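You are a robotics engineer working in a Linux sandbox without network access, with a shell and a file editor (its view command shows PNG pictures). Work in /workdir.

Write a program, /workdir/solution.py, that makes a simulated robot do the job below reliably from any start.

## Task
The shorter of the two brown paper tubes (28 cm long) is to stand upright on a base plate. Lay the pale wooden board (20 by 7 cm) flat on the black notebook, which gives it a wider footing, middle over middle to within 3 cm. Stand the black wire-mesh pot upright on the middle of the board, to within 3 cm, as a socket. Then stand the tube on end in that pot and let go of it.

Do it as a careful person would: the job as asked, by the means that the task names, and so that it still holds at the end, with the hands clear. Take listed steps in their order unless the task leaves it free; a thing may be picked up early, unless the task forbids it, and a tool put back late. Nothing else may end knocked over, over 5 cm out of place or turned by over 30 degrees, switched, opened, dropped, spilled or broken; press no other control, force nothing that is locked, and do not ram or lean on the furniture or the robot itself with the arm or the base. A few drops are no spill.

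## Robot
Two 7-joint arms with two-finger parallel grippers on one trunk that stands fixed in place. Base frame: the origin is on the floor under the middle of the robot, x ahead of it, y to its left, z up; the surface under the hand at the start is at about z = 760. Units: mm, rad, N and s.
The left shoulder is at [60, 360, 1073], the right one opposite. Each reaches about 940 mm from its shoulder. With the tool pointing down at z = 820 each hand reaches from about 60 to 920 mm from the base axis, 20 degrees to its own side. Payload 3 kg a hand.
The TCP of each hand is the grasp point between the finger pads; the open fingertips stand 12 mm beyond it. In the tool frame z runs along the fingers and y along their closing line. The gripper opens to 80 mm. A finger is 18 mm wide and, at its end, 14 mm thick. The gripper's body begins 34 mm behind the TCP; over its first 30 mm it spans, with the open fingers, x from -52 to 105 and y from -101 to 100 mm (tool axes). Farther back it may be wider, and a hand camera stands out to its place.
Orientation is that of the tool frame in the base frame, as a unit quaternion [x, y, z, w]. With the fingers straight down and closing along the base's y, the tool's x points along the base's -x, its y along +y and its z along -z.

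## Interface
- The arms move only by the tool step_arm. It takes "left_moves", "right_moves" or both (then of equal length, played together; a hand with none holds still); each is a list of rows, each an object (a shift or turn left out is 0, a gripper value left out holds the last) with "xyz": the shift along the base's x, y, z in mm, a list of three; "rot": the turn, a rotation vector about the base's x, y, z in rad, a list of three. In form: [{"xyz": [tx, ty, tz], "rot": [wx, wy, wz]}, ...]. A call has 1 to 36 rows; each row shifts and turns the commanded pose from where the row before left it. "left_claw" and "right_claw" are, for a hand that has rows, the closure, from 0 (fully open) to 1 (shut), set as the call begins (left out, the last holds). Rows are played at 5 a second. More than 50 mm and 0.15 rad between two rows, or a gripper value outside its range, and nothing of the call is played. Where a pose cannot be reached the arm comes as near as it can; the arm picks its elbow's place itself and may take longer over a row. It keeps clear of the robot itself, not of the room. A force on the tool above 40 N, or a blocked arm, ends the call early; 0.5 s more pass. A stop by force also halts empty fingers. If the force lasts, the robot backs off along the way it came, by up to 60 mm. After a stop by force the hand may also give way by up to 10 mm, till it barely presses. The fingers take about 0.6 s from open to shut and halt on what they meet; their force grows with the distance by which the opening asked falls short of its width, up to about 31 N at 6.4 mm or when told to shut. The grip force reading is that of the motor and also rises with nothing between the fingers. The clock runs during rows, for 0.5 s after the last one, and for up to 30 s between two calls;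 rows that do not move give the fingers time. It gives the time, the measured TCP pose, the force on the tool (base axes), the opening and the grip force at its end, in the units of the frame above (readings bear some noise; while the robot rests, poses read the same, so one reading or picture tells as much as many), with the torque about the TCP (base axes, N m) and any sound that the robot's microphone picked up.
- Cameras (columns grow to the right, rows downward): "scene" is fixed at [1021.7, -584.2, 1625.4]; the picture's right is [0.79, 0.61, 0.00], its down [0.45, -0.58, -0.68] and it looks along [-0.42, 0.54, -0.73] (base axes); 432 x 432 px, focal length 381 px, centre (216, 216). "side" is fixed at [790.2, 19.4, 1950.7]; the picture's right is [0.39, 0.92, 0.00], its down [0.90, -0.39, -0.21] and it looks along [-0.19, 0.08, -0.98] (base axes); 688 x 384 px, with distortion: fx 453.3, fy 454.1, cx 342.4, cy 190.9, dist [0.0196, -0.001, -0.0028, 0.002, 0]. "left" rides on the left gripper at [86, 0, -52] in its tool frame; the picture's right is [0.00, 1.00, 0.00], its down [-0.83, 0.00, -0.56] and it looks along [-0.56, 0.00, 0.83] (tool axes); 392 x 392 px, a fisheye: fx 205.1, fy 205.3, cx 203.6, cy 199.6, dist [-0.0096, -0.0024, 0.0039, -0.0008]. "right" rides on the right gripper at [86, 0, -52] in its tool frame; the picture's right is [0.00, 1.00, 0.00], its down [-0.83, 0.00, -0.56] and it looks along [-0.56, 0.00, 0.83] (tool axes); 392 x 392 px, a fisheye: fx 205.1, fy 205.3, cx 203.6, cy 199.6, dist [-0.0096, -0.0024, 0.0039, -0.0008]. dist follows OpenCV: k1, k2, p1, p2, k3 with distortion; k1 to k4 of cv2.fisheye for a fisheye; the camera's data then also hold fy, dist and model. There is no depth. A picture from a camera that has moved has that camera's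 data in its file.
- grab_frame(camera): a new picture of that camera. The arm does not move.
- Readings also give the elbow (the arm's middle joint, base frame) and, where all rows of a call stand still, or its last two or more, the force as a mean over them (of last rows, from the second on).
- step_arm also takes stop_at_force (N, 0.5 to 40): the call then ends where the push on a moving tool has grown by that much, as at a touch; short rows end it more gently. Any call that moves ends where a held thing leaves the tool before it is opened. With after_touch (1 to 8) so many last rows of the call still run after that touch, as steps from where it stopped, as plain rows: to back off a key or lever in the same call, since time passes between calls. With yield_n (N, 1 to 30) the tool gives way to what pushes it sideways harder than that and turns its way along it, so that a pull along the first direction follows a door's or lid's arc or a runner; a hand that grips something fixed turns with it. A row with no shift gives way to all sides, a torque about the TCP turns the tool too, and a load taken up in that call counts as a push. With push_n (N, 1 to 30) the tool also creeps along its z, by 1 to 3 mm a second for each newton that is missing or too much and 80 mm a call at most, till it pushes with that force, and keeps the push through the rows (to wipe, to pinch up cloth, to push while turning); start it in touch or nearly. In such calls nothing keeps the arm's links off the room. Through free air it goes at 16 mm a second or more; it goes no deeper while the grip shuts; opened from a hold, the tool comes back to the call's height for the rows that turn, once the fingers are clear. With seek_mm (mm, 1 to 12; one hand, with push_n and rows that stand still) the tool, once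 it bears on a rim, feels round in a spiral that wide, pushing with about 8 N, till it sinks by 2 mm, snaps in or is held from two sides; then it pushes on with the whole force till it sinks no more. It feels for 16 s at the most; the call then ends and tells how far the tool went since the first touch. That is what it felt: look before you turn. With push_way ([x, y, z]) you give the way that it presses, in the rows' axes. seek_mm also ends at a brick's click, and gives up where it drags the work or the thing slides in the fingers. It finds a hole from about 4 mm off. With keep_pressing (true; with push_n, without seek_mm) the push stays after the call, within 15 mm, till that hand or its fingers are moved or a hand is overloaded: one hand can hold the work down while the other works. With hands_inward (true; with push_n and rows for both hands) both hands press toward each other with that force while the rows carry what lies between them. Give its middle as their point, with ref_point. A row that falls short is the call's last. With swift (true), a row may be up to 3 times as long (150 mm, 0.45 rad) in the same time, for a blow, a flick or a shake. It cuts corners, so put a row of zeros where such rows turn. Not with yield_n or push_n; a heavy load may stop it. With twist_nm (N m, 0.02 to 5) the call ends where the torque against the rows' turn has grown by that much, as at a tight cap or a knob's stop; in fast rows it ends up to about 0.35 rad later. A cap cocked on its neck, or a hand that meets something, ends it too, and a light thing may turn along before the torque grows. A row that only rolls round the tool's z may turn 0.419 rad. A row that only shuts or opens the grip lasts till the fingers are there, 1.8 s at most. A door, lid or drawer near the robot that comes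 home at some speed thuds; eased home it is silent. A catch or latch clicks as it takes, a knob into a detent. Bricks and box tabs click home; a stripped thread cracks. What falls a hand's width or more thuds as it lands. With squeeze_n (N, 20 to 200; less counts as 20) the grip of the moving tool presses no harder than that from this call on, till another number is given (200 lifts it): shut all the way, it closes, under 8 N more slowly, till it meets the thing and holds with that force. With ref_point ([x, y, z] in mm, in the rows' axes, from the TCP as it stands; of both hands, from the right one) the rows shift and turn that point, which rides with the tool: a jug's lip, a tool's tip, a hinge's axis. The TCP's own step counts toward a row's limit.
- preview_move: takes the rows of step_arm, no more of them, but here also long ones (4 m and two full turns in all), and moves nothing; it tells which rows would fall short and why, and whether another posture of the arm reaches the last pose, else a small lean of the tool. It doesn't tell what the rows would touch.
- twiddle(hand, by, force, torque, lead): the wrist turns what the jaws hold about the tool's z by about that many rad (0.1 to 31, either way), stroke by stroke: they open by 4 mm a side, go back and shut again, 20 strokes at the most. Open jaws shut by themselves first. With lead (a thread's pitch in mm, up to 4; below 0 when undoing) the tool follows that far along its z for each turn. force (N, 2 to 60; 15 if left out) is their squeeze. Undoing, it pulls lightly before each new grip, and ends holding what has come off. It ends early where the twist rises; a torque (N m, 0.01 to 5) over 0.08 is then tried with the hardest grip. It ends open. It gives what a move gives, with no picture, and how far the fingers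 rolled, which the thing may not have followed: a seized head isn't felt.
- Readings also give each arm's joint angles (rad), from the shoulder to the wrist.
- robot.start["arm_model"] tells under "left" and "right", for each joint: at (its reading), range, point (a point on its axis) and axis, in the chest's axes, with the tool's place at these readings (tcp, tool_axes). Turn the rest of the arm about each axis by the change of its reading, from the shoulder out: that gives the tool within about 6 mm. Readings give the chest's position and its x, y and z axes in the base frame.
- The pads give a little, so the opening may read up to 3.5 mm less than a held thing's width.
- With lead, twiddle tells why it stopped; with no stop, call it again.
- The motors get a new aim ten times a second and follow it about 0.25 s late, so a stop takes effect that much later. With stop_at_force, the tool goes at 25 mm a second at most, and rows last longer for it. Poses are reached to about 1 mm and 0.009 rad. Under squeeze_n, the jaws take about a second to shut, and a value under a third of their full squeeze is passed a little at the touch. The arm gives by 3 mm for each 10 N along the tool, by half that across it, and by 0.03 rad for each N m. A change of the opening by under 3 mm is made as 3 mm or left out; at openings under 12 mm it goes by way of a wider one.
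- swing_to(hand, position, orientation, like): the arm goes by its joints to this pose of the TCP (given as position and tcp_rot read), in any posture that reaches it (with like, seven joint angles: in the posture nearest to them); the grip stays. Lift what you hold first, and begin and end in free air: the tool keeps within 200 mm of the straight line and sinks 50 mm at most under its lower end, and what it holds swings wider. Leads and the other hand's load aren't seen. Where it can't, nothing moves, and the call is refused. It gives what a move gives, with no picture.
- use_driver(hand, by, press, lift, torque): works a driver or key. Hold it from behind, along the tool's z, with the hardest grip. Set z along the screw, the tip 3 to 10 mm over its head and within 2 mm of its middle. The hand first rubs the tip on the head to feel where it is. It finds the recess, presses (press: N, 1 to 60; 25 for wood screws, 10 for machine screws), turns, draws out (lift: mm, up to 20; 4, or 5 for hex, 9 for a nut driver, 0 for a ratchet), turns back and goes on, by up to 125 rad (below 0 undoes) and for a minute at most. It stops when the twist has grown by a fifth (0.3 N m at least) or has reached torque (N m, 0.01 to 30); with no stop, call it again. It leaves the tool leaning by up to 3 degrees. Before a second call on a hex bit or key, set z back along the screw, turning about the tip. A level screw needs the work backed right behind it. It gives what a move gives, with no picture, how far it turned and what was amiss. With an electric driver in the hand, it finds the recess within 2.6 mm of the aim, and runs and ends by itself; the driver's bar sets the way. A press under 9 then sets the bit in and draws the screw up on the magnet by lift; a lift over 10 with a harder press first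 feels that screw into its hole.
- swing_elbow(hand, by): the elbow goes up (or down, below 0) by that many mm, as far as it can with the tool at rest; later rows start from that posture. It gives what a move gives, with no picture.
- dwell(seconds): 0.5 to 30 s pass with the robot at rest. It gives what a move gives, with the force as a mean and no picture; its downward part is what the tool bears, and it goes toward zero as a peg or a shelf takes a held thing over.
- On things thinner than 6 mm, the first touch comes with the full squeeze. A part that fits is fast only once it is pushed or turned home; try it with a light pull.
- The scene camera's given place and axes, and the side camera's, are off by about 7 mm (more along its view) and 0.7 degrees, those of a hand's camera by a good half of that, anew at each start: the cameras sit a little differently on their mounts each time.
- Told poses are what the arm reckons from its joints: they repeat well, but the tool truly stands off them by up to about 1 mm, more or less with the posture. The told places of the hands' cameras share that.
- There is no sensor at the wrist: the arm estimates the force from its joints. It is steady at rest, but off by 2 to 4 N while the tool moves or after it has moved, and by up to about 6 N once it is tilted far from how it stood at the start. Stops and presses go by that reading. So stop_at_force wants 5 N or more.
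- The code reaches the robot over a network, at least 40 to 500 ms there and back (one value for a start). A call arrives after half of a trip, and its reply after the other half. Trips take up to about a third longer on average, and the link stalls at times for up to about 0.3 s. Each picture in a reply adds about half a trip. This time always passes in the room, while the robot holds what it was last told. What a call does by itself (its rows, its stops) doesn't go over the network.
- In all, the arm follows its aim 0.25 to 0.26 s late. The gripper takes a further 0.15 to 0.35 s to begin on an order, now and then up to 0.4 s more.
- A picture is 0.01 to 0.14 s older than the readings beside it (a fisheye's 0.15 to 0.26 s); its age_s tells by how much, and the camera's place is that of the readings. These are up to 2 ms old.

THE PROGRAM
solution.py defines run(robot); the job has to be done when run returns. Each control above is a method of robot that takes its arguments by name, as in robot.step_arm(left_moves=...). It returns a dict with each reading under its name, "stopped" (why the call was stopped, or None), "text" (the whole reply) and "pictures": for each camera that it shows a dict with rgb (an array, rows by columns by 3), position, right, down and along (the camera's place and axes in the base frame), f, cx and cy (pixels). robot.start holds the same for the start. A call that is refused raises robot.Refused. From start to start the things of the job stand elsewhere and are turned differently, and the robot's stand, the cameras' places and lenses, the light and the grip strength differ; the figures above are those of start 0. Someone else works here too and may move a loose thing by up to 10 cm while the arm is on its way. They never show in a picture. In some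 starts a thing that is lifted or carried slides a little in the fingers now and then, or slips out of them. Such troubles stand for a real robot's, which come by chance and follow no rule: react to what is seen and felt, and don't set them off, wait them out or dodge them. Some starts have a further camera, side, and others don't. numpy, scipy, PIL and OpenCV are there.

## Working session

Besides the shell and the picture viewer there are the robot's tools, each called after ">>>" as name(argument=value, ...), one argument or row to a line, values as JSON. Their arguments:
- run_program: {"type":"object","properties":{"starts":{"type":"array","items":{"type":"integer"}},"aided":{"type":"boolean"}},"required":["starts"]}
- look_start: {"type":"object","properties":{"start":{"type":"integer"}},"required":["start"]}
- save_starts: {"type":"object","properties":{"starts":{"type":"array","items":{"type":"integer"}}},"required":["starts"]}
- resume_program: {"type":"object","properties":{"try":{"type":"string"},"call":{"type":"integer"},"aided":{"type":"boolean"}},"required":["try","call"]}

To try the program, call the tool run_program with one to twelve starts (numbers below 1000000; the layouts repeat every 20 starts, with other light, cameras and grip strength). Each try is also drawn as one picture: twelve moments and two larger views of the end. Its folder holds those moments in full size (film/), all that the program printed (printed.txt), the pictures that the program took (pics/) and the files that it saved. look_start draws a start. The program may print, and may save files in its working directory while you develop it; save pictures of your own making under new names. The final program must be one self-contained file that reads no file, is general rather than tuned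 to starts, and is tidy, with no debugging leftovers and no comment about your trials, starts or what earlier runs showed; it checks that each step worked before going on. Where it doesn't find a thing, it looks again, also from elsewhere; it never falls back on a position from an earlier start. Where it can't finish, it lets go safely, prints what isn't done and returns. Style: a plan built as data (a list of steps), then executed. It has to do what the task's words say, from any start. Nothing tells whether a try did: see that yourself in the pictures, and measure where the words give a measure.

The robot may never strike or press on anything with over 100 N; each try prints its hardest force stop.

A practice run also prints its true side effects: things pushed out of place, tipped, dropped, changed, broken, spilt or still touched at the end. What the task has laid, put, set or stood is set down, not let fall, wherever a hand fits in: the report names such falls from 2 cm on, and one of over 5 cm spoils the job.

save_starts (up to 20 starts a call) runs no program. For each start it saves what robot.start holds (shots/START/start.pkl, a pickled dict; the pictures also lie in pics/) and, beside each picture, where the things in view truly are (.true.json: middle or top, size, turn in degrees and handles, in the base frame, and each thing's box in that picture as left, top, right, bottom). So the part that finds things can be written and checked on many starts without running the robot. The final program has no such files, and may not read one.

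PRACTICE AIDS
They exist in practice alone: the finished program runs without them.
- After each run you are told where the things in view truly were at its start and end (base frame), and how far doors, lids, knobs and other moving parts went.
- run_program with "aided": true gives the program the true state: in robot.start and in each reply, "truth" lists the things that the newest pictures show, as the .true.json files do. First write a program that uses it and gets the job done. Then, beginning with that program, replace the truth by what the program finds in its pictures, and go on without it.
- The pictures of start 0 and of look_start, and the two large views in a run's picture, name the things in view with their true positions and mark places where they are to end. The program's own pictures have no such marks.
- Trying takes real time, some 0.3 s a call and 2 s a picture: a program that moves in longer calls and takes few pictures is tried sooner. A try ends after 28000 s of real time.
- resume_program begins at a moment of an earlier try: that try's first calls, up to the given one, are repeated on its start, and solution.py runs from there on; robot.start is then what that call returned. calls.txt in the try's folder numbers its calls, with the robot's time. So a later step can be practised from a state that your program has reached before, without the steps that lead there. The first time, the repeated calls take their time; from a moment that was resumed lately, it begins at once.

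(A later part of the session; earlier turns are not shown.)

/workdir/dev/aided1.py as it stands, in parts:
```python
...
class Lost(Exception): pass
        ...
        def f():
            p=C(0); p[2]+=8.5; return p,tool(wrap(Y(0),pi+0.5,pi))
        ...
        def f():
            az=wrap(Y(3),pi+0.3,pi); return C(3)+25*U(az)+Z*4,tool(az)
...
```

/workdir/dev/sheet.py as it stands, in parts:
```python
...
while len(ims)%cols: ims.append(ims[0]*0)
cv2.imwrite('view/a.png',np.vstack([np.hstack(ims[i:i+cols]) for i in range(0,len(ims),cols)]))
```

```bash
cd /workdir && cat > dev/log.py <<'E'
import sys,re
L=open(sys.argv[1]+'/res.txt').read().split('\n'); prev={}
for l in L:
    if l.startswith('      '):
        o=[]
        for part in l.strip().split(' | '):
            n=part[:8]
            if prev.get(n)!=part: o.append(part.replace('.0',''))
            prev[n]=part
        print('  =>',' | '.join(o))
    elif ' F ' in l:
        l=re.sub(r' q \[[^\]]*\]','',l); l=re.sub(r' F \[[^\]]*\]','',l).replace('{}','').replace('[]','')
        l=l.replace("the force on the tool changed by as much as was asked; the commanded pose now lies on the row's line, as far along as the tool got",'touch')
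        print(re.sub(' +',' ',l)[:330],end='')
    else: print(l[:200])
E
python3 dev/log.py runs/008_start3; python3 dev/log.py runs/008_start5 | tail -22; for s in 0 2 4 6; do python3 dev/log.py runs/008_start$s | grep -E "^(hover|LOST|STUCK|-)" | grep -vE "=> *$"; done
```

```text
park 2.2 left [580.5, 330.4, 1059.7] op 80.0 0.1   => scrap bo [841, -358, 766] y90 t0 | notebook [782, -9, 766] y170 t0 | pen pot [711, 455, 809] y100 t0 | short kr [840, 190, 788] y-180 t0
park 4.0 right [579.8, -249.8, 1059.6] op 80.0 0.0   => 
hover 8.6 right [840.3, -358.8, 925.4] op 80.0 0.2   => 
hover 10.2 right [841.7, -358.0, 835.5] op 80.0 0.1   => 
down 13.4 right [840.7, -357.7, 773.8] op 80.0 0.1   => 
grip 15.4 right [840.8, -358.1, 774.0] op 59.3 34.2   => 
lift 17.0 right [840.2, -358.2, 833.8] op 59.3 34.3   => scrap bo [840, -358, 826] y90 t1
carry 20.0 right [793.8, -79.2, 840.2] op 5.1 0.1 STOP stopped in row 10 (right hand): the held thing left the tool; the commanded pose is now the measured one   => scrap bo [803, -133, 777] y84 t6
LOST
park 21.0 left [580.7, 329.9, 1060.7] op 80.0 0.1   => 
park 25.8 right [580.9, -249.9, 1059.0] op 79.6 0.1   => 
hover 30.2 right [802.4, -132.6, 935.8] op 79.6 0.0   => 
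hover 31.8 right [803.4, -133.5, 847.2] op 79.6 0.0   => scrap bo [750, -137, 776] y81 t6
hover 33.5 right [748.8, -137.3, 933.3] op 79.6 0.0   => scrap bo [717, -138, 776] y80 t6
hover 34.7 right [717.3, -137.7, 934.3] op 79.6 0.2   => 
hover 36.1 right [717.4, -137.5, 845.5] op 79.6 0.1   => 
down 39.2 right [717.1, -138.5, 784.0] op 79.6 0.1   => 
grip 41.3 right [717.3, -139.4, 784.3] op 59.3 34.5   => scrap bo [718, -138, 776] y80 t6
lift 42.9 right [716.1, -137.4, 844.2] op 59.3 34.0   => scrap bo [716, -136, 836] y80 t6
carry 44.9 right [782.6, -9.3, 841.4] op 59.3 34.1   => scrap bo [783, -8, 833] y80 t5
near 47.1 right [781.4, -8.2, 801.2] op 59.3 33.9   => scrap bo [782, -7, 792] y80 t6
place 49.8 right [782.0, -10.0, 787.7] op 59.3 34.0 STOP stopped in row 10 (right hand): touch   => scrap bo [782, -8, 779] y80 t0
grip 51.8 right [782.4, -9.6, 787.5] op 80.0 0.0   => scrap bo [783, -8, 779] y80 t0
up 53.4 right [782.6, -9.5, 920.7] op 80.0 0.1   => 
park 57.0 right [559.6, -279.9, 1049.5] op 80.0 0.1   => 
hover 60.6 left [673.6, 449.8, 974.8] op 40.0 0.0   => 
hover 62.0 left [673.3, 449.9, 889.4] op 40.0 0.0   => 
down 64.6 left [673.0, 449.1, 843.0] op 40.0 0.1   => 
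grip 66.6 left [673.1, 449.1, 842.9] op 5.1 34.0   => pen pot [709, 455, 809] y100 t0
lift 68.5 left [673.3, 449.6, 924.4] op 0.0 26.5 STOP stopped in row 6 (left hand): the held thing left the tool; the commanded pose is now the measured one   => pen pot [691, 455, 810] y102 t1
LOST
park 72.7 left [580.2, 329.7, 1059.9] op 80.0 0.1   => pen pot [690, 455, 809] y102 t0
park 75.0 right [580.0, -249.4, 1060.6] op 80.0 0.0   => 
hover 79.3 left [652.2, 449.9, 974.5] op 40.0 0.1   => 
hover 80.8 left [652.3, 448.9, 889.4] op 40.0 0.0   => 
down 83.4 left [652.8, 449.0, 843.8] op 40.0 0.1   => 
grip 85.4 left [653.0, 449.0, 843.9] op 4.8 33.9   => pen pot [689, 456, 809] y103 t0
lift 87.2 left [651.9, 450.3, 923.9] op 4.8 34.1   => pen pot [688, 457, 889] y103 t1
carry 91.6 left [749.3, 8.5, 923.4] op 4.8 34.2   => pen pot [783, -7, 888] y69 t0
near 93.6 left [749.5, 9.1, 881.1] op 4.8 34.0   => pen pot [782, -7, 846] y68 t1
place 96.3 left [749.8, 9.3, 869.2] op 4.8 33.7 STOP stopped in row 10 (left hand): touch   => pen pot [783, -7, 834] y68 t0
grip 98.3 left [749.9, 9.3, 869.3] op 35.9 0.0   => 
up 99.7 left [748.5, 9.2, 977.8] op 35.9 0.1   => 
hover 105.2 left [816.2, 189.9, 962.5] op 80.0 0.1   => 
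hover 106.8 left [814.9, 189.4, 862.3] op 80.0 0.0   => 
down 110.3 left [815.0, 190.8, 791.3] op 80.0 0.1   => 
grip 113.3 left [815.0, 190.5, 791.6] op 45.3 18.9   => short kr [840, 192, 788] y-180 t0
lift 116.2 left [814.4, 190.9, 951.1] op 45.3 18.8   => short kr [840, 192, 947] y-180 t0
-75 left hand would fall short: row 1, 2, 3, 4, 5, 6, 7, 8 (row 1: the arm is stretched; short by 4.0 mm and 0.07 rad; another posture of the arm reaches the last pose)
-60 left hand would fall short: row 1, 2, 3, 4, 5, 6 (row 1: the arm is stretched; short by 4.0 mm and 0.07 rad; another posture of the arm reaches the last pose)
-90 left hand would fall short: row 1, 2, 3, 4, 5, 6, 7, 8, 9, 10 (row 1: the arm is stretched; short by 4.0 mm and 0.07 rad; another posture of the arm reaches the last pose)
-45 left hand would fall short: row 1, 2, 3, 4, 5 (row 1: the arm is stretched; short by 4.0 mm and 0.052 rad; another posture of the arm reaches the last pose)
-360 left hand would fall short: row 1, 2, 3, 4, 5, 6 (row 1: the arm is stretched; short by 5.0 mm and 0.122 rad; another posture of the arm reaches the last pose)
turn 120.2 left [807.3, 187.5, 976.5] op 45.3 18.7   => short kr [828, 174, 972] y146 t6
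watch 123.9 right [665.7, -173.3, 1046.6] op 80.0 0.1   => 
over 130.0 left [779.6, -6.9, 1073.6] op 45.3 19.1   => short kr [782, -6, 1047] y-7 t90
insert 133.9 left [779.8, -8.4, 1015.1] op 45.3 19.0   => short kr [782, -7, 988] y-2 t90
place 138.0 left [779.9, -8.6, 957.0] op 45.3 18.9 STOP stopped in row 17 (left hand): touch   => short kr [782, -7, 931] y-12 t89
grip 140.0 left [779.2, -7.7, 957.0] op 80.0 0.1   => short kr [781, -7, 930] y-53 t90
back 142.4 left [689.3, -8.3, 957.2] op 80.0 0.1   => 

place 64.2 left [680.0, 12.8, 868.9] op 4.8 28.0 STOP stopped in row 10 (left hand): touch   => pen pot [712, -6, 834] y56 t0
grip 66.3 left [679.6, 13.2, 868.9] op 36.0 0.1   => pen pot [711, -5, 834] y55 t0
up 67.9 left [680.5, 13.8, 978.1] op 36.0 0.0   => 
hover 75.3 left [816.1, 260.9, 965.6] op 79.9 0.0   => 
hover 76.7 left [816.0, 260.4, 965.5] op 79.9 0.0   => 
down 78.2 left [816.2, 260.6, 964.2] op 79.9 0.0   => 
grip 82.3 left [816.1, 260.4, 964.4] op 0.0 19.8   => 
lift 83.3 left [816.1, 260.4, 964.4] op 0.0 19.7   => 
-75 left hand would fall short: row 1, 2, 3, 4, 5, 6, 7, 8, 9, 10 (row 1: joint 7 at its end (1 is at the shoulder); short by 40.0 mm and 0.489 rad; another posture of the arm reaches the last pose)
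-60 left hand would fall short: row 1, 2, 3, 4, 5, 6, 7, 8 (row 1: joint 7 at its end (1 is at the shoulder); short by 40.0 mm and 0.471 rad; another posture of the arm reaches the last pose)
-90 left hand would fall short: row 1, 2, 3, 4, 5, 6, 7, 8, 9, 10 (row 1: joint 7 at its end (1 is at the shoulder); short by 40.0 mm and 0.506 rad; another posture of the arm reaches the last pose)
-45 left hand would fall short: row 1, 2, 3, 4, 9, 10 (row 1: joint 7 at its end (1 is at the shoulder); short by 40.0 mm and 0.419 rad; another posture of the arm reaches the last pose)
-360 left hand would fall short: row 1, 2, 3, 4, 5 (row 1: joint 7 at its end (1 is at the shoulder); short by 40.0 mm and 1.082 rad; another posture of the arm reaches the last pose)
turn 87.9 left [816.1, 260.4, 964.4] op 0.0 19.7   => 
watch 91.7 right [594.2, -170.6, 1045.8] op 79.9 0.1   => 
over 96.3 left [707.8, -5.3, 1075.0] op 0.0 19.9   => 
insert 101.0 left [690.7, -49.9, 1074.8] op 0.0 19.4 STOP stopped in row 12 (left hand): the force on the tool changed by as much as was asked (hand on the other arm); the commanded pose now lies on the row's line, as far along as the tool got   => 
place 102.9 left [690.5, -52.4, 1073.4] op 0.0 19.7 STOP stopped in row 4 (left hand): the force on the tool changed by as much as was asked (hand on the other arm); the commanded pose now lies on the row's line, as far along as the tool got   => 
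grip 105.3 left [690.1, -52.0, 1073.4] op 79.9 0.0   => 
STUCK?
back 108.1 left [605.5, -46.8, 1073.8] op 79.9 0.1   => 

-75 every row is in reach
-75 every row is in reach
-75 left hand would fall short: row 1, 2, 3, 4, 5, 6 (row 1: the arm is stretched; short by 10.0 mm and 0.157 rad; another posture of the arm reaches the last pose)
-60 left hand would fall short: row 1, 2, 3, 4, 5 (row 1: the arm is stretched; short by 8.0 mm and 0.14 rad; another posture of the arm reaches the last pose)
-90 left hand would fall short: row 1, 2, 3, 4, 5, 6, 7, 8 (row 1: the arm is stretched; short by 10.0 mm and 0.122 rad; another posture of the arm reaches the last pose)
-45 left hand would fall short: row 1, 2, 3, 4 (row 1: the arm is stretched; short by 8.0 mm and 0.14 rad; another posture of the arm reaches the last pose)
-360 left hand would fall short: row 1, 2, 3, 4, 5, 6, 7 (row 1: the arm is stretched; short by 11.0 mm and 0.227 rad; another posture of the arm reaches the last pose)
-75 every row is in reach
```

```bash
cd /workdir && cat > dev/cam.py <<'E'
import numpy as np, cv2, pickle, json, glob
def project(p,X):
    A=np.array([p['right'],p['down'],p['along']]); q=(X-p['position'])@A.T
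    k=p.get('dist'); fy=p.get('fy',p['f'])
    if p.get('model')=='fisheye':
        r=np.hypot(q[...,0],q[...,1])+1e-9; t=np.arctan2(r,q[...,2]); t2=t*t
        s=t*(1+t2*(k[0]+t2*(k[1]+t2*(k[2]+t2*k[3]))))/r; x,y=q[...,0]*s,q[...,1]*s
    else:
        z=np.maximum(q[...,2],1); x,y=q[...,0]/z,q[...,1]/z
        if k is not None:
            r2=x*x+y*y; s=1+r2*(k[0]+r2*(k[1]+r2*k[4]))
            x,y=x*s+2*k[2]*x*y+k[3]*(r2+2*x*x),y*s+k[2]*(r2+2*y*y)+2*k[3]*x*y
    return np.stack([x*p['f']+p['cx'],y*fy+p['cy']],-1)
def ortho(p,z,res=2.5,xr=(480,1080),yr=(-650,650)):
    x,y=np.meshgrid(np.arange(*xr,res),np.arange(*yr,res),indexing='ij')
    uv=project(p,np.stack([x,y,x*0+z],-1)).astype(np.float32)
    return cv2.remap(p['rgb'],uv[...,0],uv[...,1],cv2.INTER_LINEAR)
E
python3 - <<'E'
import sys; sys.path.insert(0,'dev')
from cam import *
rows=[]
for s,c in [(0,'right'),(0,'left'),(0,'scene'),(3,'right'),(6,'right'),(5,'left')]:
    L=pickle.load(open(f'runs/008_start{s}/log.pkl','rb')); P=L[1][1]
    o=ortho(P[c],772); f=np.log(cv2.GaussianBlur(o.astype(np.float32),(0,0),0.8)+8)
    g=lambda a,lo,hi: np.repeat(np.clip((a-lo)/(hi-lo)*255,0,255).astype(np.uint8)[...,None],3,2)
    rows.append(np.hstack([o[...,::-1],g(f[...,2]-f[...,1],-1.1,0),g(f[...,0]-f[...,1],-0.05,0.3)]))
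cv2.imwrite('view/a.png',np.vstack(rows))
E
```

```text
(no output)
```

View /workdir/view/a.png

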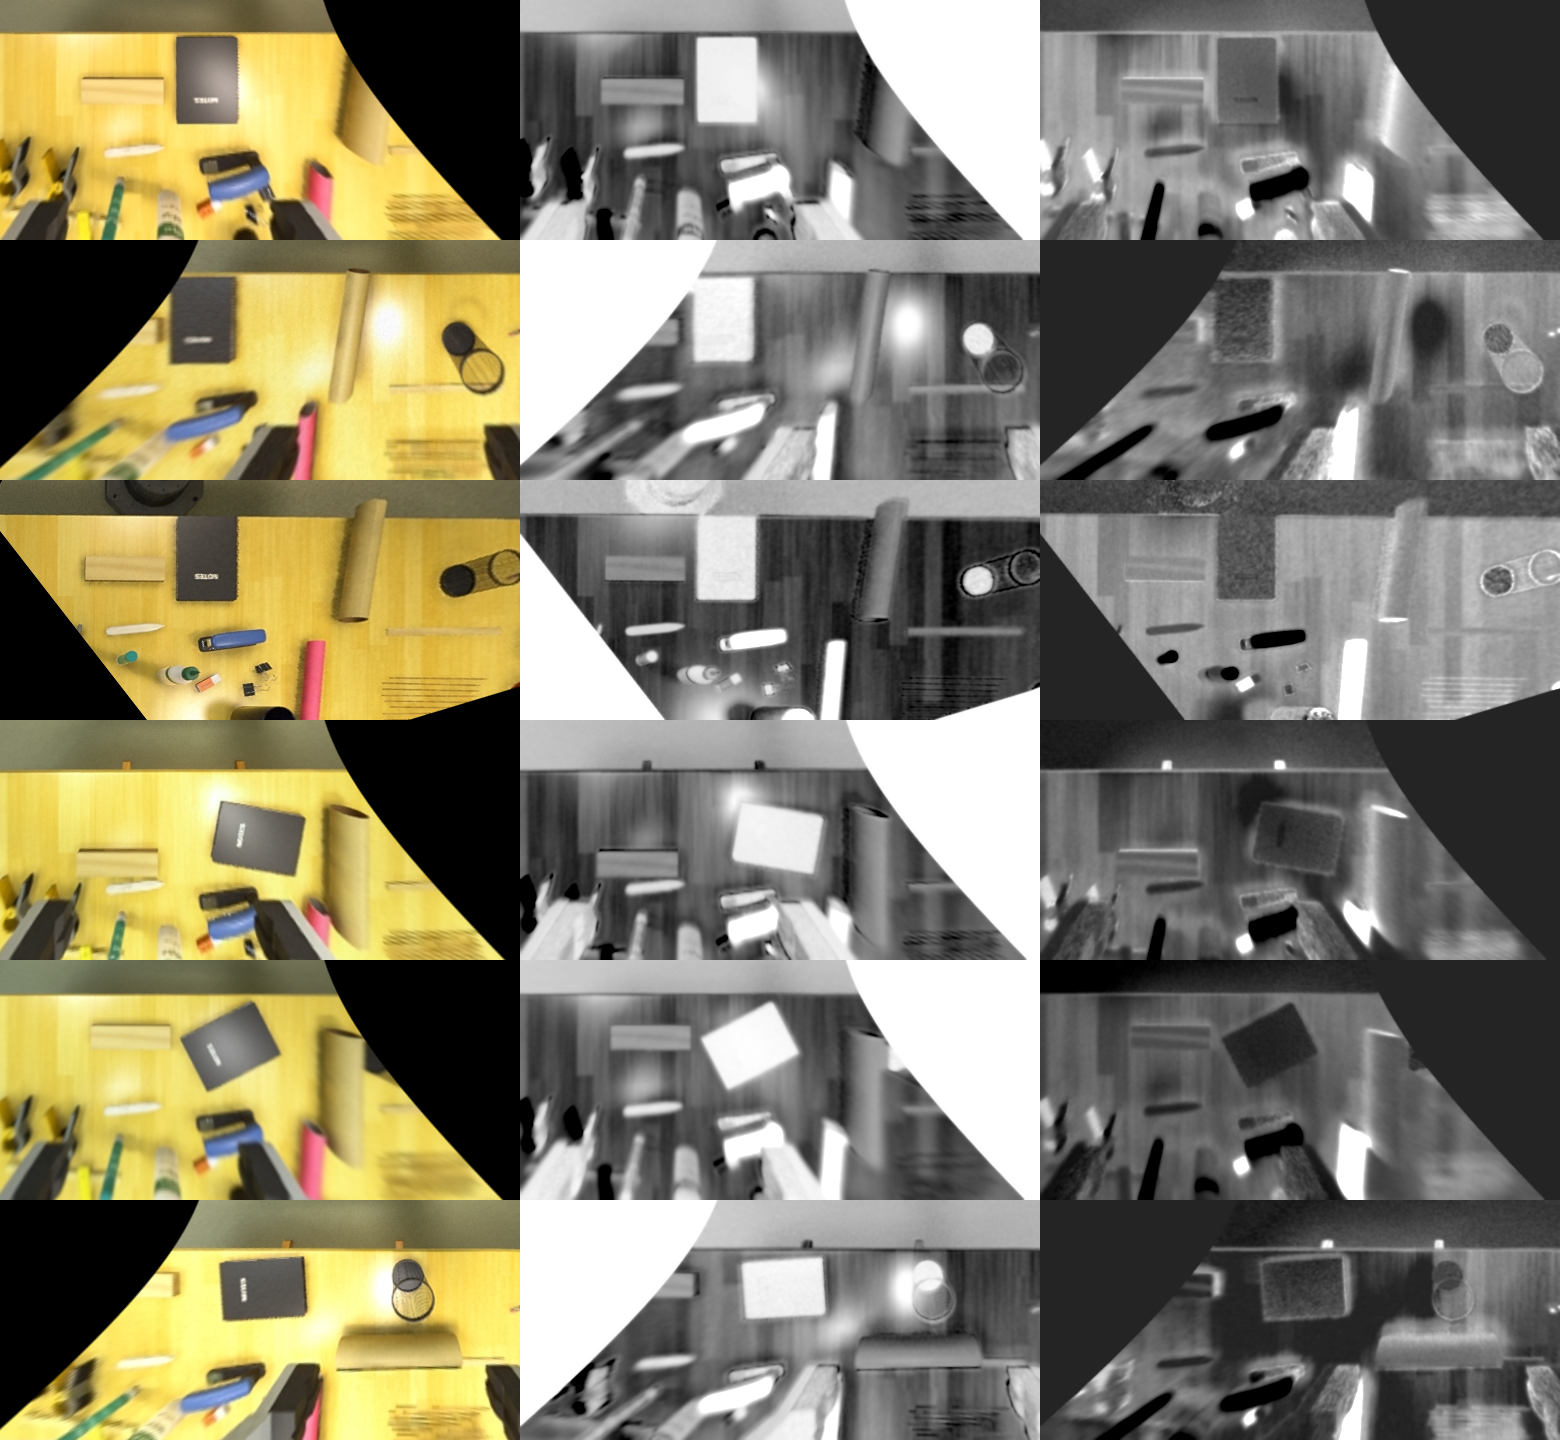

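```bash
cd /workdir && python3 - <<'E'
import sys; sys.path.insert(0,'dev')
from cam import *
from scipy.spatial.transform import Rotation as Rot
rows=[]
for s,c,k in [(0,'right',2),(3,'right',2),(4,'left',1),(6,'left',1)]:
    L=pickle.load(open(f'runs/008_start{s}/log.pkl','rb')); p=L[k][1][c]; st=L[k][3]
    R=Rot.from_quat(st[c+'_tcp_rot']).as_matrix(); t=np.array(st[c+'_position'])
    print(np.round((p['position']-t)@R,2), np.round(p['along']@R,4),np.round(p['right']@R,4))
    S=4; im=cv2.resize(p['rgb'][:,:,::-1],None,fx=S,fy=S,interpolation=cv2.INTER_CUBIC).copy()
    for sg in (-1,1):
        pts=np.array([[9,40,-8],[9,40,12],[9,54,12],[9,54,-8],[9,40,-8],[-9,40,-8],[-9,40,12],[9,40,12]])*[1,sg,1]
        uv=(project(p,pts@R.T+t)+0.0)*S
        cv2.polylines(im,[uv.astype(np.int32)],False,(0,0,255),1)
    for x,z in((32,-34),):
        pts=np.array([[x,y,z] for y in range(-100,101,10)]); cv2.polylines(im,[(project(p,pts@R.T+t)*S).astype(np.int32)],False,(255,0,0),1)
    rows.append(im[235*S:345*S])
cv2.imwrite('view/a.png',np.vstack(rows))
E
```

```text
[ 86.36   0.66 -52.14] [-0.5589 -0.0012  0.8292] [-2.6e-03  1.0e+00 -2.0e-04]
[ 86.45   0.23 -52.16] [-5.623e-01  2.000e-04  8.269e-01] [-5.e-04  1.e+00 -7.e-04]
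[ 87.    0.6 -51.6] [-0.5618  0.0009  0.8273] [ 3.e-04  1.e+00 -9.e-04]
[ 86.3  -0.4 -52.1] [-5.623e-01  6.000e-04  8.269e-01] [ 6.e-04  1.e+00 -2.e-04]
```

View /workdir/view/a.png

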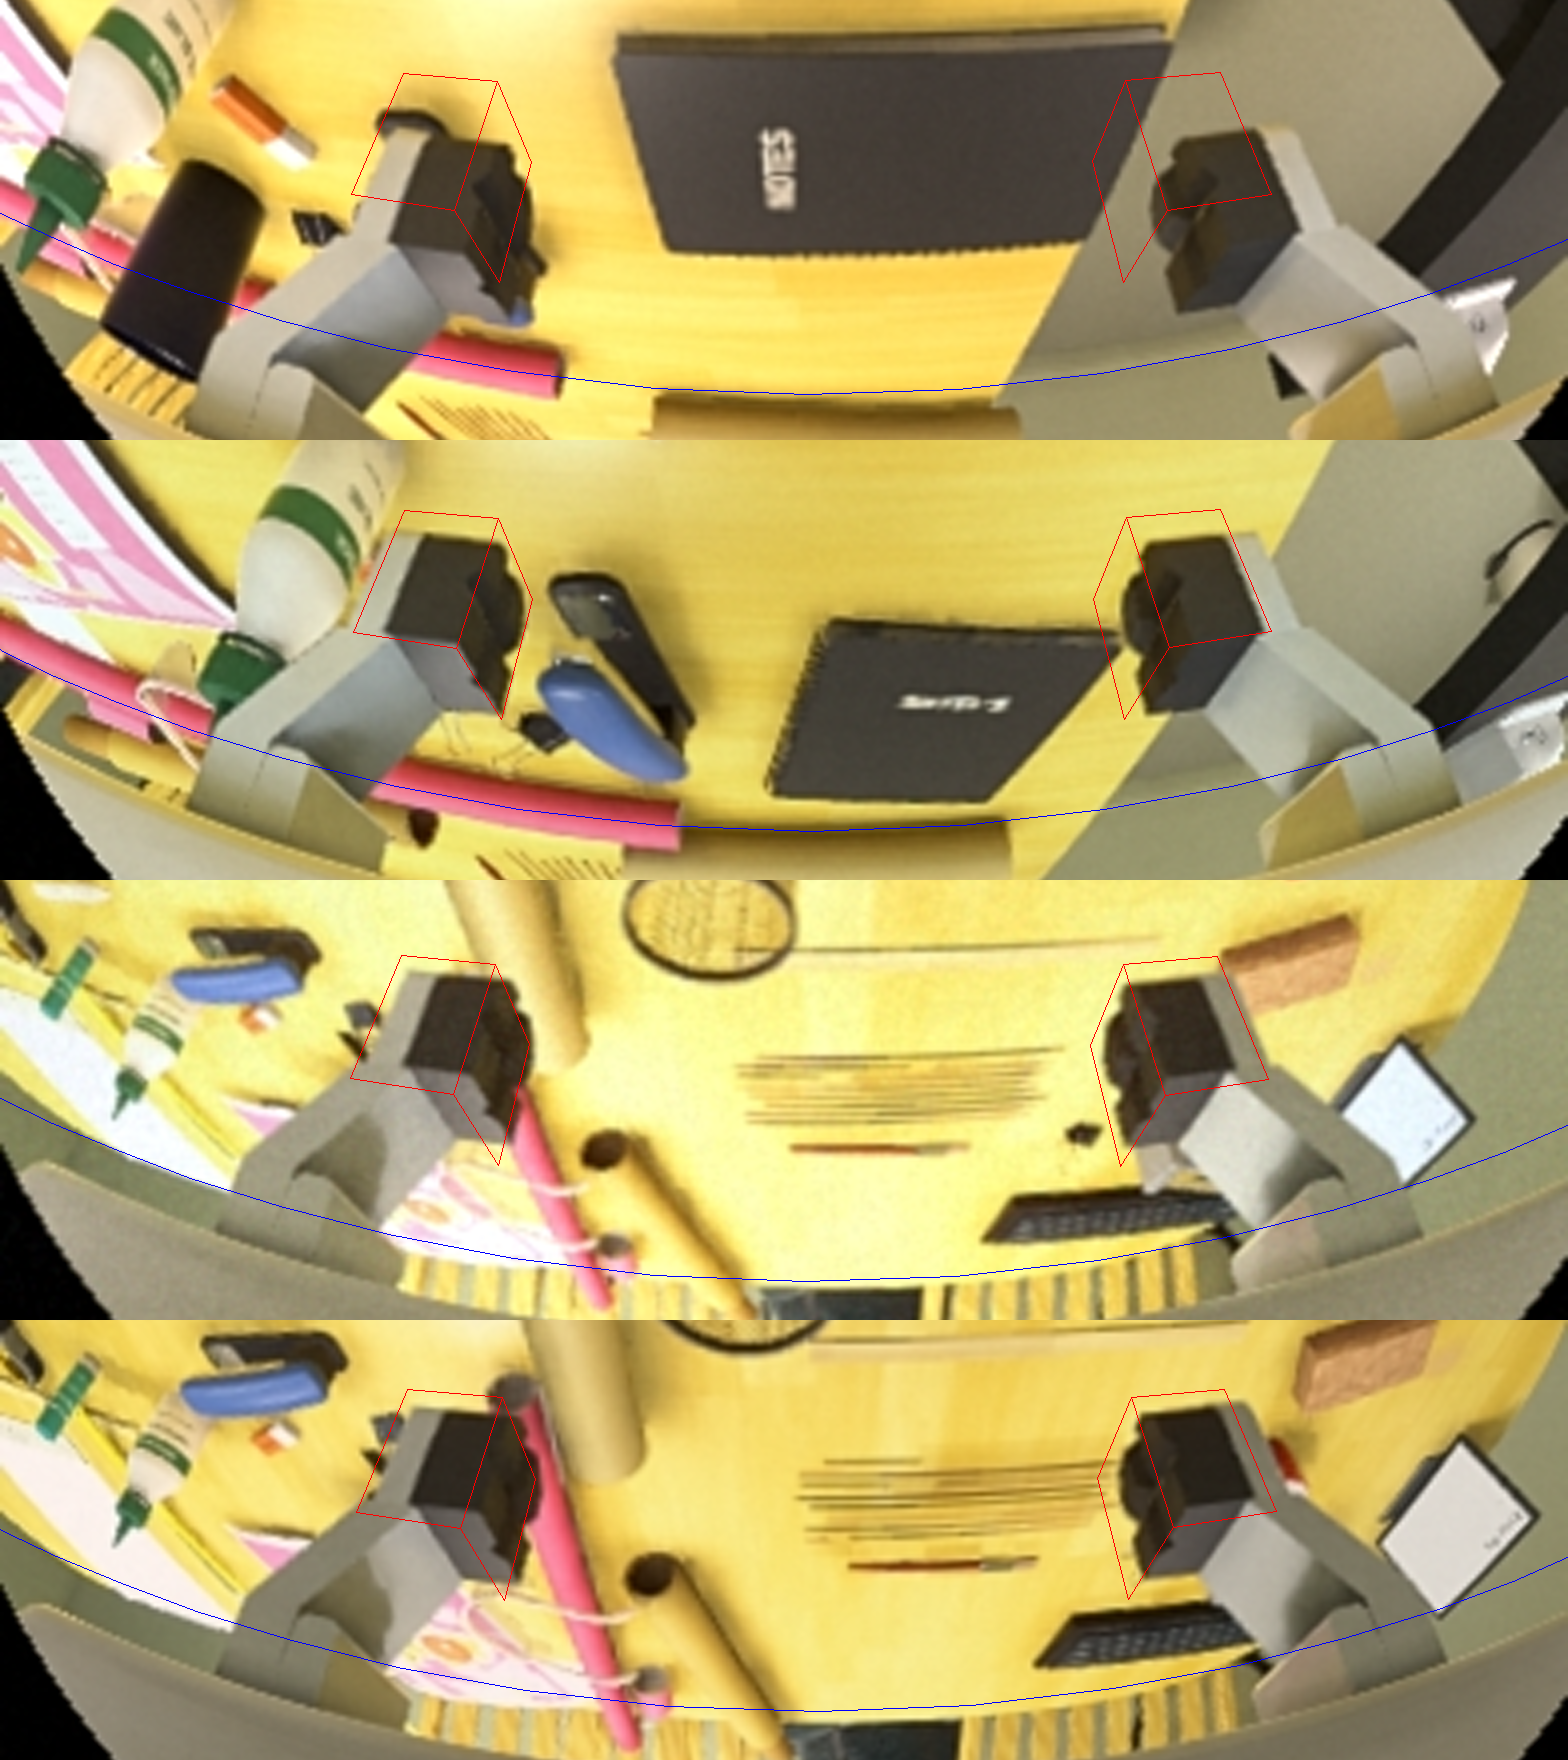

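```bash
mkdir -p /workdir/src && cd /workdir && cat > src/sight.py <<'E'
from dataclasses import dataclass

import cv2
import numpy as np
from scipy.spatial.transform import Rotation

TABLE_Z = 760.0
X, Y, Z = np.eye(3)
RANDOM = np.random.default_rng(0)


# ---------------------------------------------------------------- geometry

def pose_at(position, rotation=np.eye(3)):
    """A 4x4 pose, or a stack of them."""
    position = np.asarray(position, float)
    pose = np.zeros(np.broadcast_shapes(position.shape[:-1], np.shape(rotation)[:-2]) + (4, 4))
    pose[..., :3, :3], pose[..., :3, 3], pose[..., 3, 3] = rotation, position, 1
    return pose


def turn(vector):
    return Rotation.from_rotvec(vector).as_matrix()


def shifted(pose, shift):
    return pose_at(pose[..., :3, 3] + shift, pose[..., :3, :3])


def to_world(pose, points):
    return points @ np.swapaxes(pose[..., :3, :3], -1, -2) + pose[..., None, :3, 3]


def to_local(pose, points):
    return (points - pose[:3, 3]) @ pose[:3, :3]


def grid(*axes):
    return np.stack(np.meshgrid(*axes, indexing="ij"), -1).reshape(-1, len(axes))


def wrapped(angle, near=0.0, period=2 * np.pi):
    return near + (angle - near + period / 2) % period - period / 2


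def heading(vector):
    return np.arctan2(vector[1], vector[0])


def toward(angle):
    return np.stack([np.cos(angle), np.sin(angle), 0 * angle], -1)


# ---------------------------------------------------------------- shapes
# A shape gives, for eyes placed in its own frame, the strokes that a picture should show:
# (cue, points, tangents). Tangents run anticlockwise round the shape as the eye sees it.

SPAN = np.linspace(-0.9, 0.9, 12)


def box_strokes(half, eyes, cue, top_edges=False):
    strokes = []
    for out in (X, Y, -X, -Y):
        along = np.cross(Z, out)
        edge = out * half + SPAN[:, None] * along * half
        side_seen = (eyes @ out > abs(out @ half))[:, None]
        low = side_seen & ~(top_edges & (np.arange(len(SPAN)) % 2 == 0))
        strokes.append((cue, edge + np.where(low, -half[2], half[2])[..., None] * Z, along))
    return strokes


def ring_stroke(cue, radius, level, eyes, angles):
    sense = np.sign(eyes[:, 2] - level)[:, None, None]
    return cue, radius * toward(angles) + level * Z, sense * toward(angles + np.pi / 2)


def notebook_strokes(eyes):
    cover = grid([-85, 85], [-60, -45, 45, 60], [NOTEBOOK.half[2]])
    return box_strokes(NOTEBOOK.half, eyes, "dark edge") + [("black", cover, None)]


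def board_strokes(eyes):
    face = grid([-80, -40, 0, 40, 80], [-15, 15], [BOARD.half[2]])
    return box_strokes(BOARD.half, eyes, "edge", top_edges=True) + [("brown", face, None)]


def pot_strokes(eyes):
    radius, _, top = POT.half
    facing = np.arctan2(eyes[:, 1], eyes[:, 0])[:, None]
    strokes = [ring_stroke("dark edge", radius, level, eyes, facing + side + SPAN * np.pi / 2)
               for level in (top - 2, 2 - top) for side in (0, np.pi)]
    floor = 22 * toward(SPAN * np.pi) + (2 - top) * Z
    return strokes + [("black", floor, None)]


def tube_strokes(eyes):
    radius, top = 26.5, TUBE.half[2]
    facing = np.arctan2(eyes[:, 1], eyes[:, 0])[:, None]
    seen = np.arccos(np.minimum(radius / np.hypot(eyes[:, 0], eyes[:, 1]), 0.99))[:, None]
    strokes = [("brown", radius * toward(facing) + 0.8 * top * SPAN[:, None] * Z, None)]
    for sign in (1, -1):
        strokes.append(("edge", radius * toward(facing + sign * seen) + top * SPAN[:, None] * Z, sign * Z))
        arc = np.where(sign * eyes[:, 2:] > top, np.pi, seen)
        strokes.append(ring_stroke("edge", radius, sign * top, eyes, facing + SPAN * arc))
    return strokes


@dataclass(frozen=True, eq=False)
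class Thing:
    name: str
    half: np.ndarray    # half sizes; a flat thing's length is along x, a round thing's axis along z
    strokes: object


NOTEBOOK = Thing("notebook", np.array([105, 76, 6.5]), notebook_strokes)
BOARD = Thing("board", np.array([100, 30, 6.0]), board_strokes)
POT = Thing("pot", np.array([40, 40, 49.0]), pot_strokes)
TUBE = Thing("tube", np.array([28, 28, 141.5]), tube_strokes)


# ---------------------------------------------------------------- pictures

DIRECTIONS = 24
SPREADS = np.array([0, 1, 2, 3, 5, 8])
CUES = {"dark edge": 0, "edge": DIRECTIONS, "black": 2 * DIRECTIONS, "brown": 2 * DIRECTIONS + 1}
UNSEEN = 0.4


def ramp(value, low, high):
    return np.clip((value - low) / (high - low), 0, 1)


def edge_maps(channels, faint, signed):
    """For each direction of the outward normal, how much each pixel looks like a sharp edge."""
    dx, dy = (np.array([cv2.Sobel(c, -1, *order, scale=1 / 8) for c in channels]) for order in ((1, 0), (0, 1)))
    size = np.sqrt((dx ** 2 + dy ** 2).sum(0)) + 1e-6
    sharp = cv2.morphologyEx(size, cv2.MORPH_TOPHAT, np.ones((11, 11)))
    strength = sharp ** 2 / (sharp ** 2 + faint ** 2) * (size / cv2.dilate(size, np.ones((3, 3)))) ** 3
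    maps = []
    for angle in np.arange(DIRECTIONS) * 2 * np.pi / DIRECTIONS:
        slope = dx * np.float32(np.cos(angle)) + dy * np.float32(np.sin(angle))
        share = ((np.maximum(slope, 0) if signed else slope) ** 2).sum(0) / size ** 2
        maps.append(strength * share ** 4)
    return maps


def cue_maps(rgb):
    """All cues, at each width of tolerance: [spread, cue, row, column], 0 to 255."""
    red, green, blue = np.log(cv2.GaussianBlur(rgb.astype(np.float32), (0, 0), 0.9) + 15).transpose(2, 0, 1)
    light, pale, warm = (red + green) / 2, blue - green, red - green
    edges = edge_maps([light], 0.03, True) + edge_maps([light, pale], 0.018, False)
    black = ramp(pale, -0.35, -0.2) * ramp(light, 5.3, 5.0)
    brown = ramp(pale, -0.12, -0.22) * ramp(warm, 0.4, 0.28) * ramp(warm, -0.12, -0.05)
    maps = (255 * np.array(edges + [black, brown])).astype(np.uint8)
    discs = [cv2.getStructuringElement(cv2.MORPH_ELLIPSE, (2 * s + 1, 2 * s + 1)) for s in SPREADS]
    return np.array([[cv2.dilate(m, disc) for m in maps[:-2]] + list(maps[-2:]) for disc in discs])


class Picture:
    """A hand camera's picture, which tells how well a shape at some pose matches it."""

    def __init__(self, data, shift=np.zeros(3)):
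        self.data = data
        self.eye = data["position"] + shift
        self.axes = np.array([data["right"], data["down"], data["along"]])
        self.maps = cue_maps(data["rgb"])
        self.rays = self.pixel_rays()
        self.hide_behind([])

    def lens(self, angle):
        return angle * np.polyval(np.r_[self.data["dist"][::-1], 1].astype(np.float32), angle ** 2)

    def pixel_rays(self):
        rows, columns = np.indices(self.maps.shape[2:])
        u, v = (columns - self.data["cx"]) / self.data["f"], (rows - self.data["cy"]) / self.data["fy"]
        radius, angles = np.hypot(u, v) + 1e-9, np.linspace(0, 1.5, 100)
        angle = np.interp(radius, self.lens(angles), angles)
        return np.stack([u / radius * np.sin(angle), v / radius * np.sin(angle), np.cos(angle)], -1)

    def pixels(self, seen):
        """Column and row of points given in the camera's frame."""
        radius = np.hypot(seen[..., 0], seen[..., 1]) + 1e-6
        scale = self.lens(np.arctan2(radius, seen[..., 2])) / radius
        return (seen[..., 0] * scale * float(self.data["f"]) + float(self.data["cx"]),
                seen[..., 1] * scale * float(self.data["fy"]) + float(self.data["cy"]))

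    def hide_behind(self, boxes):
        """Note how far each pixel sees before it meets one of these (pose, half sizes)."""
        rays = self.rays[::2, ::2]
        depth = np.where(rays[..., 2] > np.cos(1.0), np.inf, 0)
        for pose, half in boxes:
            eye, inverse = to_local(pose, self.eye), 1 / (rays @ self.axes @ pose[:3, :3] + 1e-9)
            enter = (-eye * inverse - half * abs(inverse)).max(-1)
            leave = (-eye * inverse + half * abs(inverse)).min(-1)
            depth = np.where((enter < leave) & (leave > 0), np.minimum(depth, enter), depth)
        self.depth = cv2.resize(depth, self.maps.shape[:1:-1], interpolation=cv2.INTER_NEAREST)
        self.depth[:3] = self.depth[-3:] = self.depth[:, :3] = self.depth[:, -3:] = 0

    def stroke_matches(self, strokes_of, poses, tolerance):
        """For each stroke and pose: the summed match of the points in view, and their share."""
        eyes = np.einsum("nji,nj->ni", poses[:, :3, :3], self.eye - poses[:, :3, 3])
        in_camera = (pose_at(-self.axes @ self.eye, self.axes) @ poses).astype(np.float32)
        matches, shares = [], []
        for cue, points, tangents in strokes_of(eyes):
            seen = to_world(in_camera, points.astype(np.float32))
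            u, v = self.pixels(seen)
            distance = np.sqrt(np.einsum("...i,...i", seen, seen))
            channel = CUES[cue]
            if tangents is not None:
                u2, v2 = self.pixels(to_world(in_camera, (points + tangents).astype(np.float32)))
                normal = np.arctan2(u2 - u, v - v2)
                channel = channel + np.rint(normal * DIRECTIONS / (2 * np.pi)).astype(int) % DIRECTIONS
            row = np.clip(np.rint(v), 0, self.depth.shape[0] - 1).astype(int)
            column = np.clip(np.rint(u), 0, self.depth.shape[1] - 1).astype(int)
            spread = np.searchsorted((SPREADS[1:] + SPREADS[:-1]) / 2, tolerance * self.data["f"] / distance)
            in_view = distance < self.depth[row, column]
            matches.append((self.maps[spread, channel, row, column] * in_view).mean(-1) / 255)
            shares.append(in_view.mean(-1))
        return np.array(matches), np.array(shares)


def match(strokes_of, pictures, poses, tolerance):
    """How well each pose matches the pictures, 0 to 1. Every stroke counts; what is hidden is neutral."""
    scores = []
    for chunk in np.array_split(poses, len(poses) // 3000 + 1):
        matches, shares = np.sum([p.stroke_matches(strokes_of, chunk, tolerance) for p in pictures], 0)
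        missing = np.maximum(0.7 - shares, 0)
        strokes = (matches + UNSEEN * missing) / (shares + missing)
        scores.append(np.sqrt(strokes + 0.02).mean(0) ** 2 - 0.02)
    return np.concatenate(scores)


def distinct(poses, scores, count, apart):
    """The best poses, no two of them alike."""
    order, kept = np.argsort(-scores)[:1500], []
    while len(order) and len(kept) < count:
        kept.append(order[0])
        gap = poses[order] - poses[order[0]]
        order = order[np.linalg.norm(gap * [60, 60, 60, 1], axis=(1, 2)) > apart]
    return poses[kept]


def fit(strokes_of, pictures, seeds, tolerance, freedom):
    """Climb from the best seeds to the best matching pose, with ever less tolerance.

    Each row of freedom is a way that the pose may change: a shift and a turn about its own
    middle, in base axes, that move its outline by about a millimetre."""
    poses = distinct(seeds, match(strokes_of, pictures, seeds, tolerance), 24, 2.5 * tolerance)
    while tolerance > 0.35:
        moves = RANDOM.normal(size=(len(poses), max(60, 600 // len(poses)), len(freedom))) @ freedom * tolerance * 0.8
        moves[:, 0] = 0
        tried = moved(poses[:, None], moves)
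        scores = match(strokes_of, pictures, tried.reshape(-1, 4, 4), 0.6 * tolerance).reshape(len(poses), -1)
        weights = np.exp((scores - scores.max(1, keepdims=True)) / 0.01)
        poses = moved(poses, (moves * weights[..., None]).sum(1) / weights.sum(1, keepdims=True))
        poses = poses[np.argsort(-scores.max(1))[:max(3, int(0.7 * len(poses)))]]
        tolerance *= 0.78
    scores = match(strokes_of, pictures, poses, 1.5)
    return poses[scores.argmax()], scores.max()


def moved(poses, moves):
    turns = turn(moves[..., 3:].reshape(-1, 3)).reshape(moves.shape[:-1] + (3, 3))
    return pose_at(poses[..., :3, 3] + moves[..., :3], turns @ poses[..., :3, :3])
E
cat > dev/t1.py <<'E'
import sys,pickle,time,glob; sys.path.insert(0,'src')
from sight import *
NM={NOTEBOOK:'notebook',BOARD:'scrap board',POT:'pen pot',TUBE:'short kraft paper roll'}
def tpose(th,t):
    a=np.radians(t['yaw']); R=turn(Z*a)
    if th is NOTEBOOK: R=R@turn(Z*np.pi/2)
    if th is TUBE: R=R@turn(Y*np.pi/2) if t['tilt']<45 or t['foot_top_z'][1]-t['foot_top_z'][0]<150 else np.eye(3)
    return pose_at(t['centre'],R)
def tcp(st,h): return pose_at(st[h+'_position'],Rotation.from_quat(st[h+'_tcp_rot']).as_matrix())
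def hand(st,h):
    T=tcp(st,h); o=st[h+'_opening']/2
    return [(T@pose_at([0,0,-70]),np.array([36,104,38]))]+[(T@pose_at([0,s*(o+12),-13]),np.array([13,16,25])) for s in(1,-1)]
def draw(im,pic,fn,pose,col,S):
    eyes=to_local(pose,pic.eye)[None]
    for cue,pts,tan in fn(eyes):
        w=to_world(pose,pts.reshape(-1,3)); u,v=pic.pixels((w-pic.eye)@pic.axes.T)
        for a,b in zip(u,v): cv2.circle(im,(int((a+.5)*S),int((b+.5)*S)),1,col,-1)
FLAT=np.array([[1,0,0,0,0,0],[0,1,0,0,0,0],[0,0,0,0,0,1/90]])
def seeds(th):
    n={NOTEBOOK:24,BOARD:24,POT:1,TUBE:30}[th]
    g=grid(np.arange(500,960,12.),np.arange(-600,620,12.),np.arange(n)*np.pi/n)
    R=turn(g[:,2:]*Z)
    if th is TUBE: R=R@turn(Y*np.pi/2)
    return pose_at(np.c_[g[:,:2],np.full(len(g),760+(28 if th is TUBE else th.half[2]))],R)
if __name__=='__main__':
  ims=[]
  for d in sorted(glob.glob('runs/008_*')):
    L=pickle.load(open(d+'/log.pkl','rb')); tag,P,T,st=L[1]
    t0=time.time(); pics={h:Picture(P[h]) for h in('left','right')}
    for h in pics: pics[h].hide_behind(hand(st,h))
    im={h:cv2.resize(P[h]['rgb'][...,::-1],None,fx=2,fy=2) for h in pics}
    print(d,'prep %.2f'%(time.time()-t0))
    for th,h in((NOTEBOOK,'right'),(BOARD,'right'),(POT,'left'),(TUBE,'left')):
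        t0=time.time(); p,s=fit(th.strokes,[pics[h]],seeds(th),9,FLAT); q=tpose(th,T[NM[th]]); k=2 if th is TUBE else 0
        print('  ',th.name,np.round(p[:3,3]-q[:3,3],1),'%.1f deg  score %.2f  %.1fs'%(np.degrees(wrapped(heading(p[:3,k])-heading(q[:3,k]),0,np.pi))*(th is not POT),s,time.time()-t0))
        draw(im[h],pics[h],th.strokes,p,(0,0,255),2)
    ims.append(np.hstack([im['right'],im['left']])[230:560])
  cv2.imwrite('view/a.png',np.vstack(ims[:4]))
E
python3 dev/t1.py
```

```text
runs/008_start0 prep 0.50
   notebook [0.1 1.9 0.5] 0.3 deg  score 0.90  0.6s
   board [2.8 1.3 0. ] -0.7 deg  score 0.74  0.6s
   pot [5.  0.6 0. ] 0.0 deg  score 0.65  0.1s
   tube [ 0.4 -3.6  0. ] 0.3 deg  score 0.71  1.0s
runs/008_start2 prep 0.44
   notebook [-4.6 -2.7  0.5] -0.0 deg  score 0.87  0.6s
   board [-6.2 -0.8  0. ] -0.1 deg  score 0.85  0.6s
   pot [ 4.8 -0.5  0. ] 0.0 deg  score 0.74  0.1s
   tube [5.6 1.4 0. ] 0.2 deg  score 0.69  1.0s
runs/008_start3 prep 0.45
   notebook [-4.8  4.7  0.5] 0.1 deg  score 0.86  0.6s
   board [-0.2  0.1  0. ] -0.3 deg  score 0.88  0.6s
   pot [5.9 0.  0. ] 0.0 deg  score 0.66  0.1s
   tube [ 5.6 -7.4  0. ] 0.6 deg  score 0.68  1.0s
runs/008_start4 prep 0.39
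   notebook [-5.7  1.   0.5] 0.5 deg  score 0.78  0.6s
   board [-5.2 -0.9  0. ] -0.2 deg  score 0.87  0.6s
   pot [-2.3  1.8  0. ] -0.0 deg  score 0.63  0.1s
   tube [-1.9  0.9  0. ] -0.3 deg  score 0.69  1.0s
runs/008_start5 prep 0.42
   notebook [-11.1  -0.7   0.5] 0.3 deg  score 0.84  0.7s
   board [-8.1 -0.8  0. ] 0.0 deg  score 0.89  0.7s
   pot [-6.1  4.6  0. ] -0.0 deg  score 0.74  0.1s
   tube [-9.7  4.   0. ] -0.5 deg  score 0.65  1.0s
runs/008_start6 prep 0.39
   notebook [ 1.7 -4.7  0.5] 0.7 deg  score 0.86  0.6s
   board [ 2.4 -3.8  0. ] -0.2 deg  score 0.84  0.6s
   pot [1.3 0.7 0. ] 0.0 deg  score 0.62  0.1s
   tube [ 1.1 -0.5  0. ] 0.3 deg  score 0.72  1.0s
```

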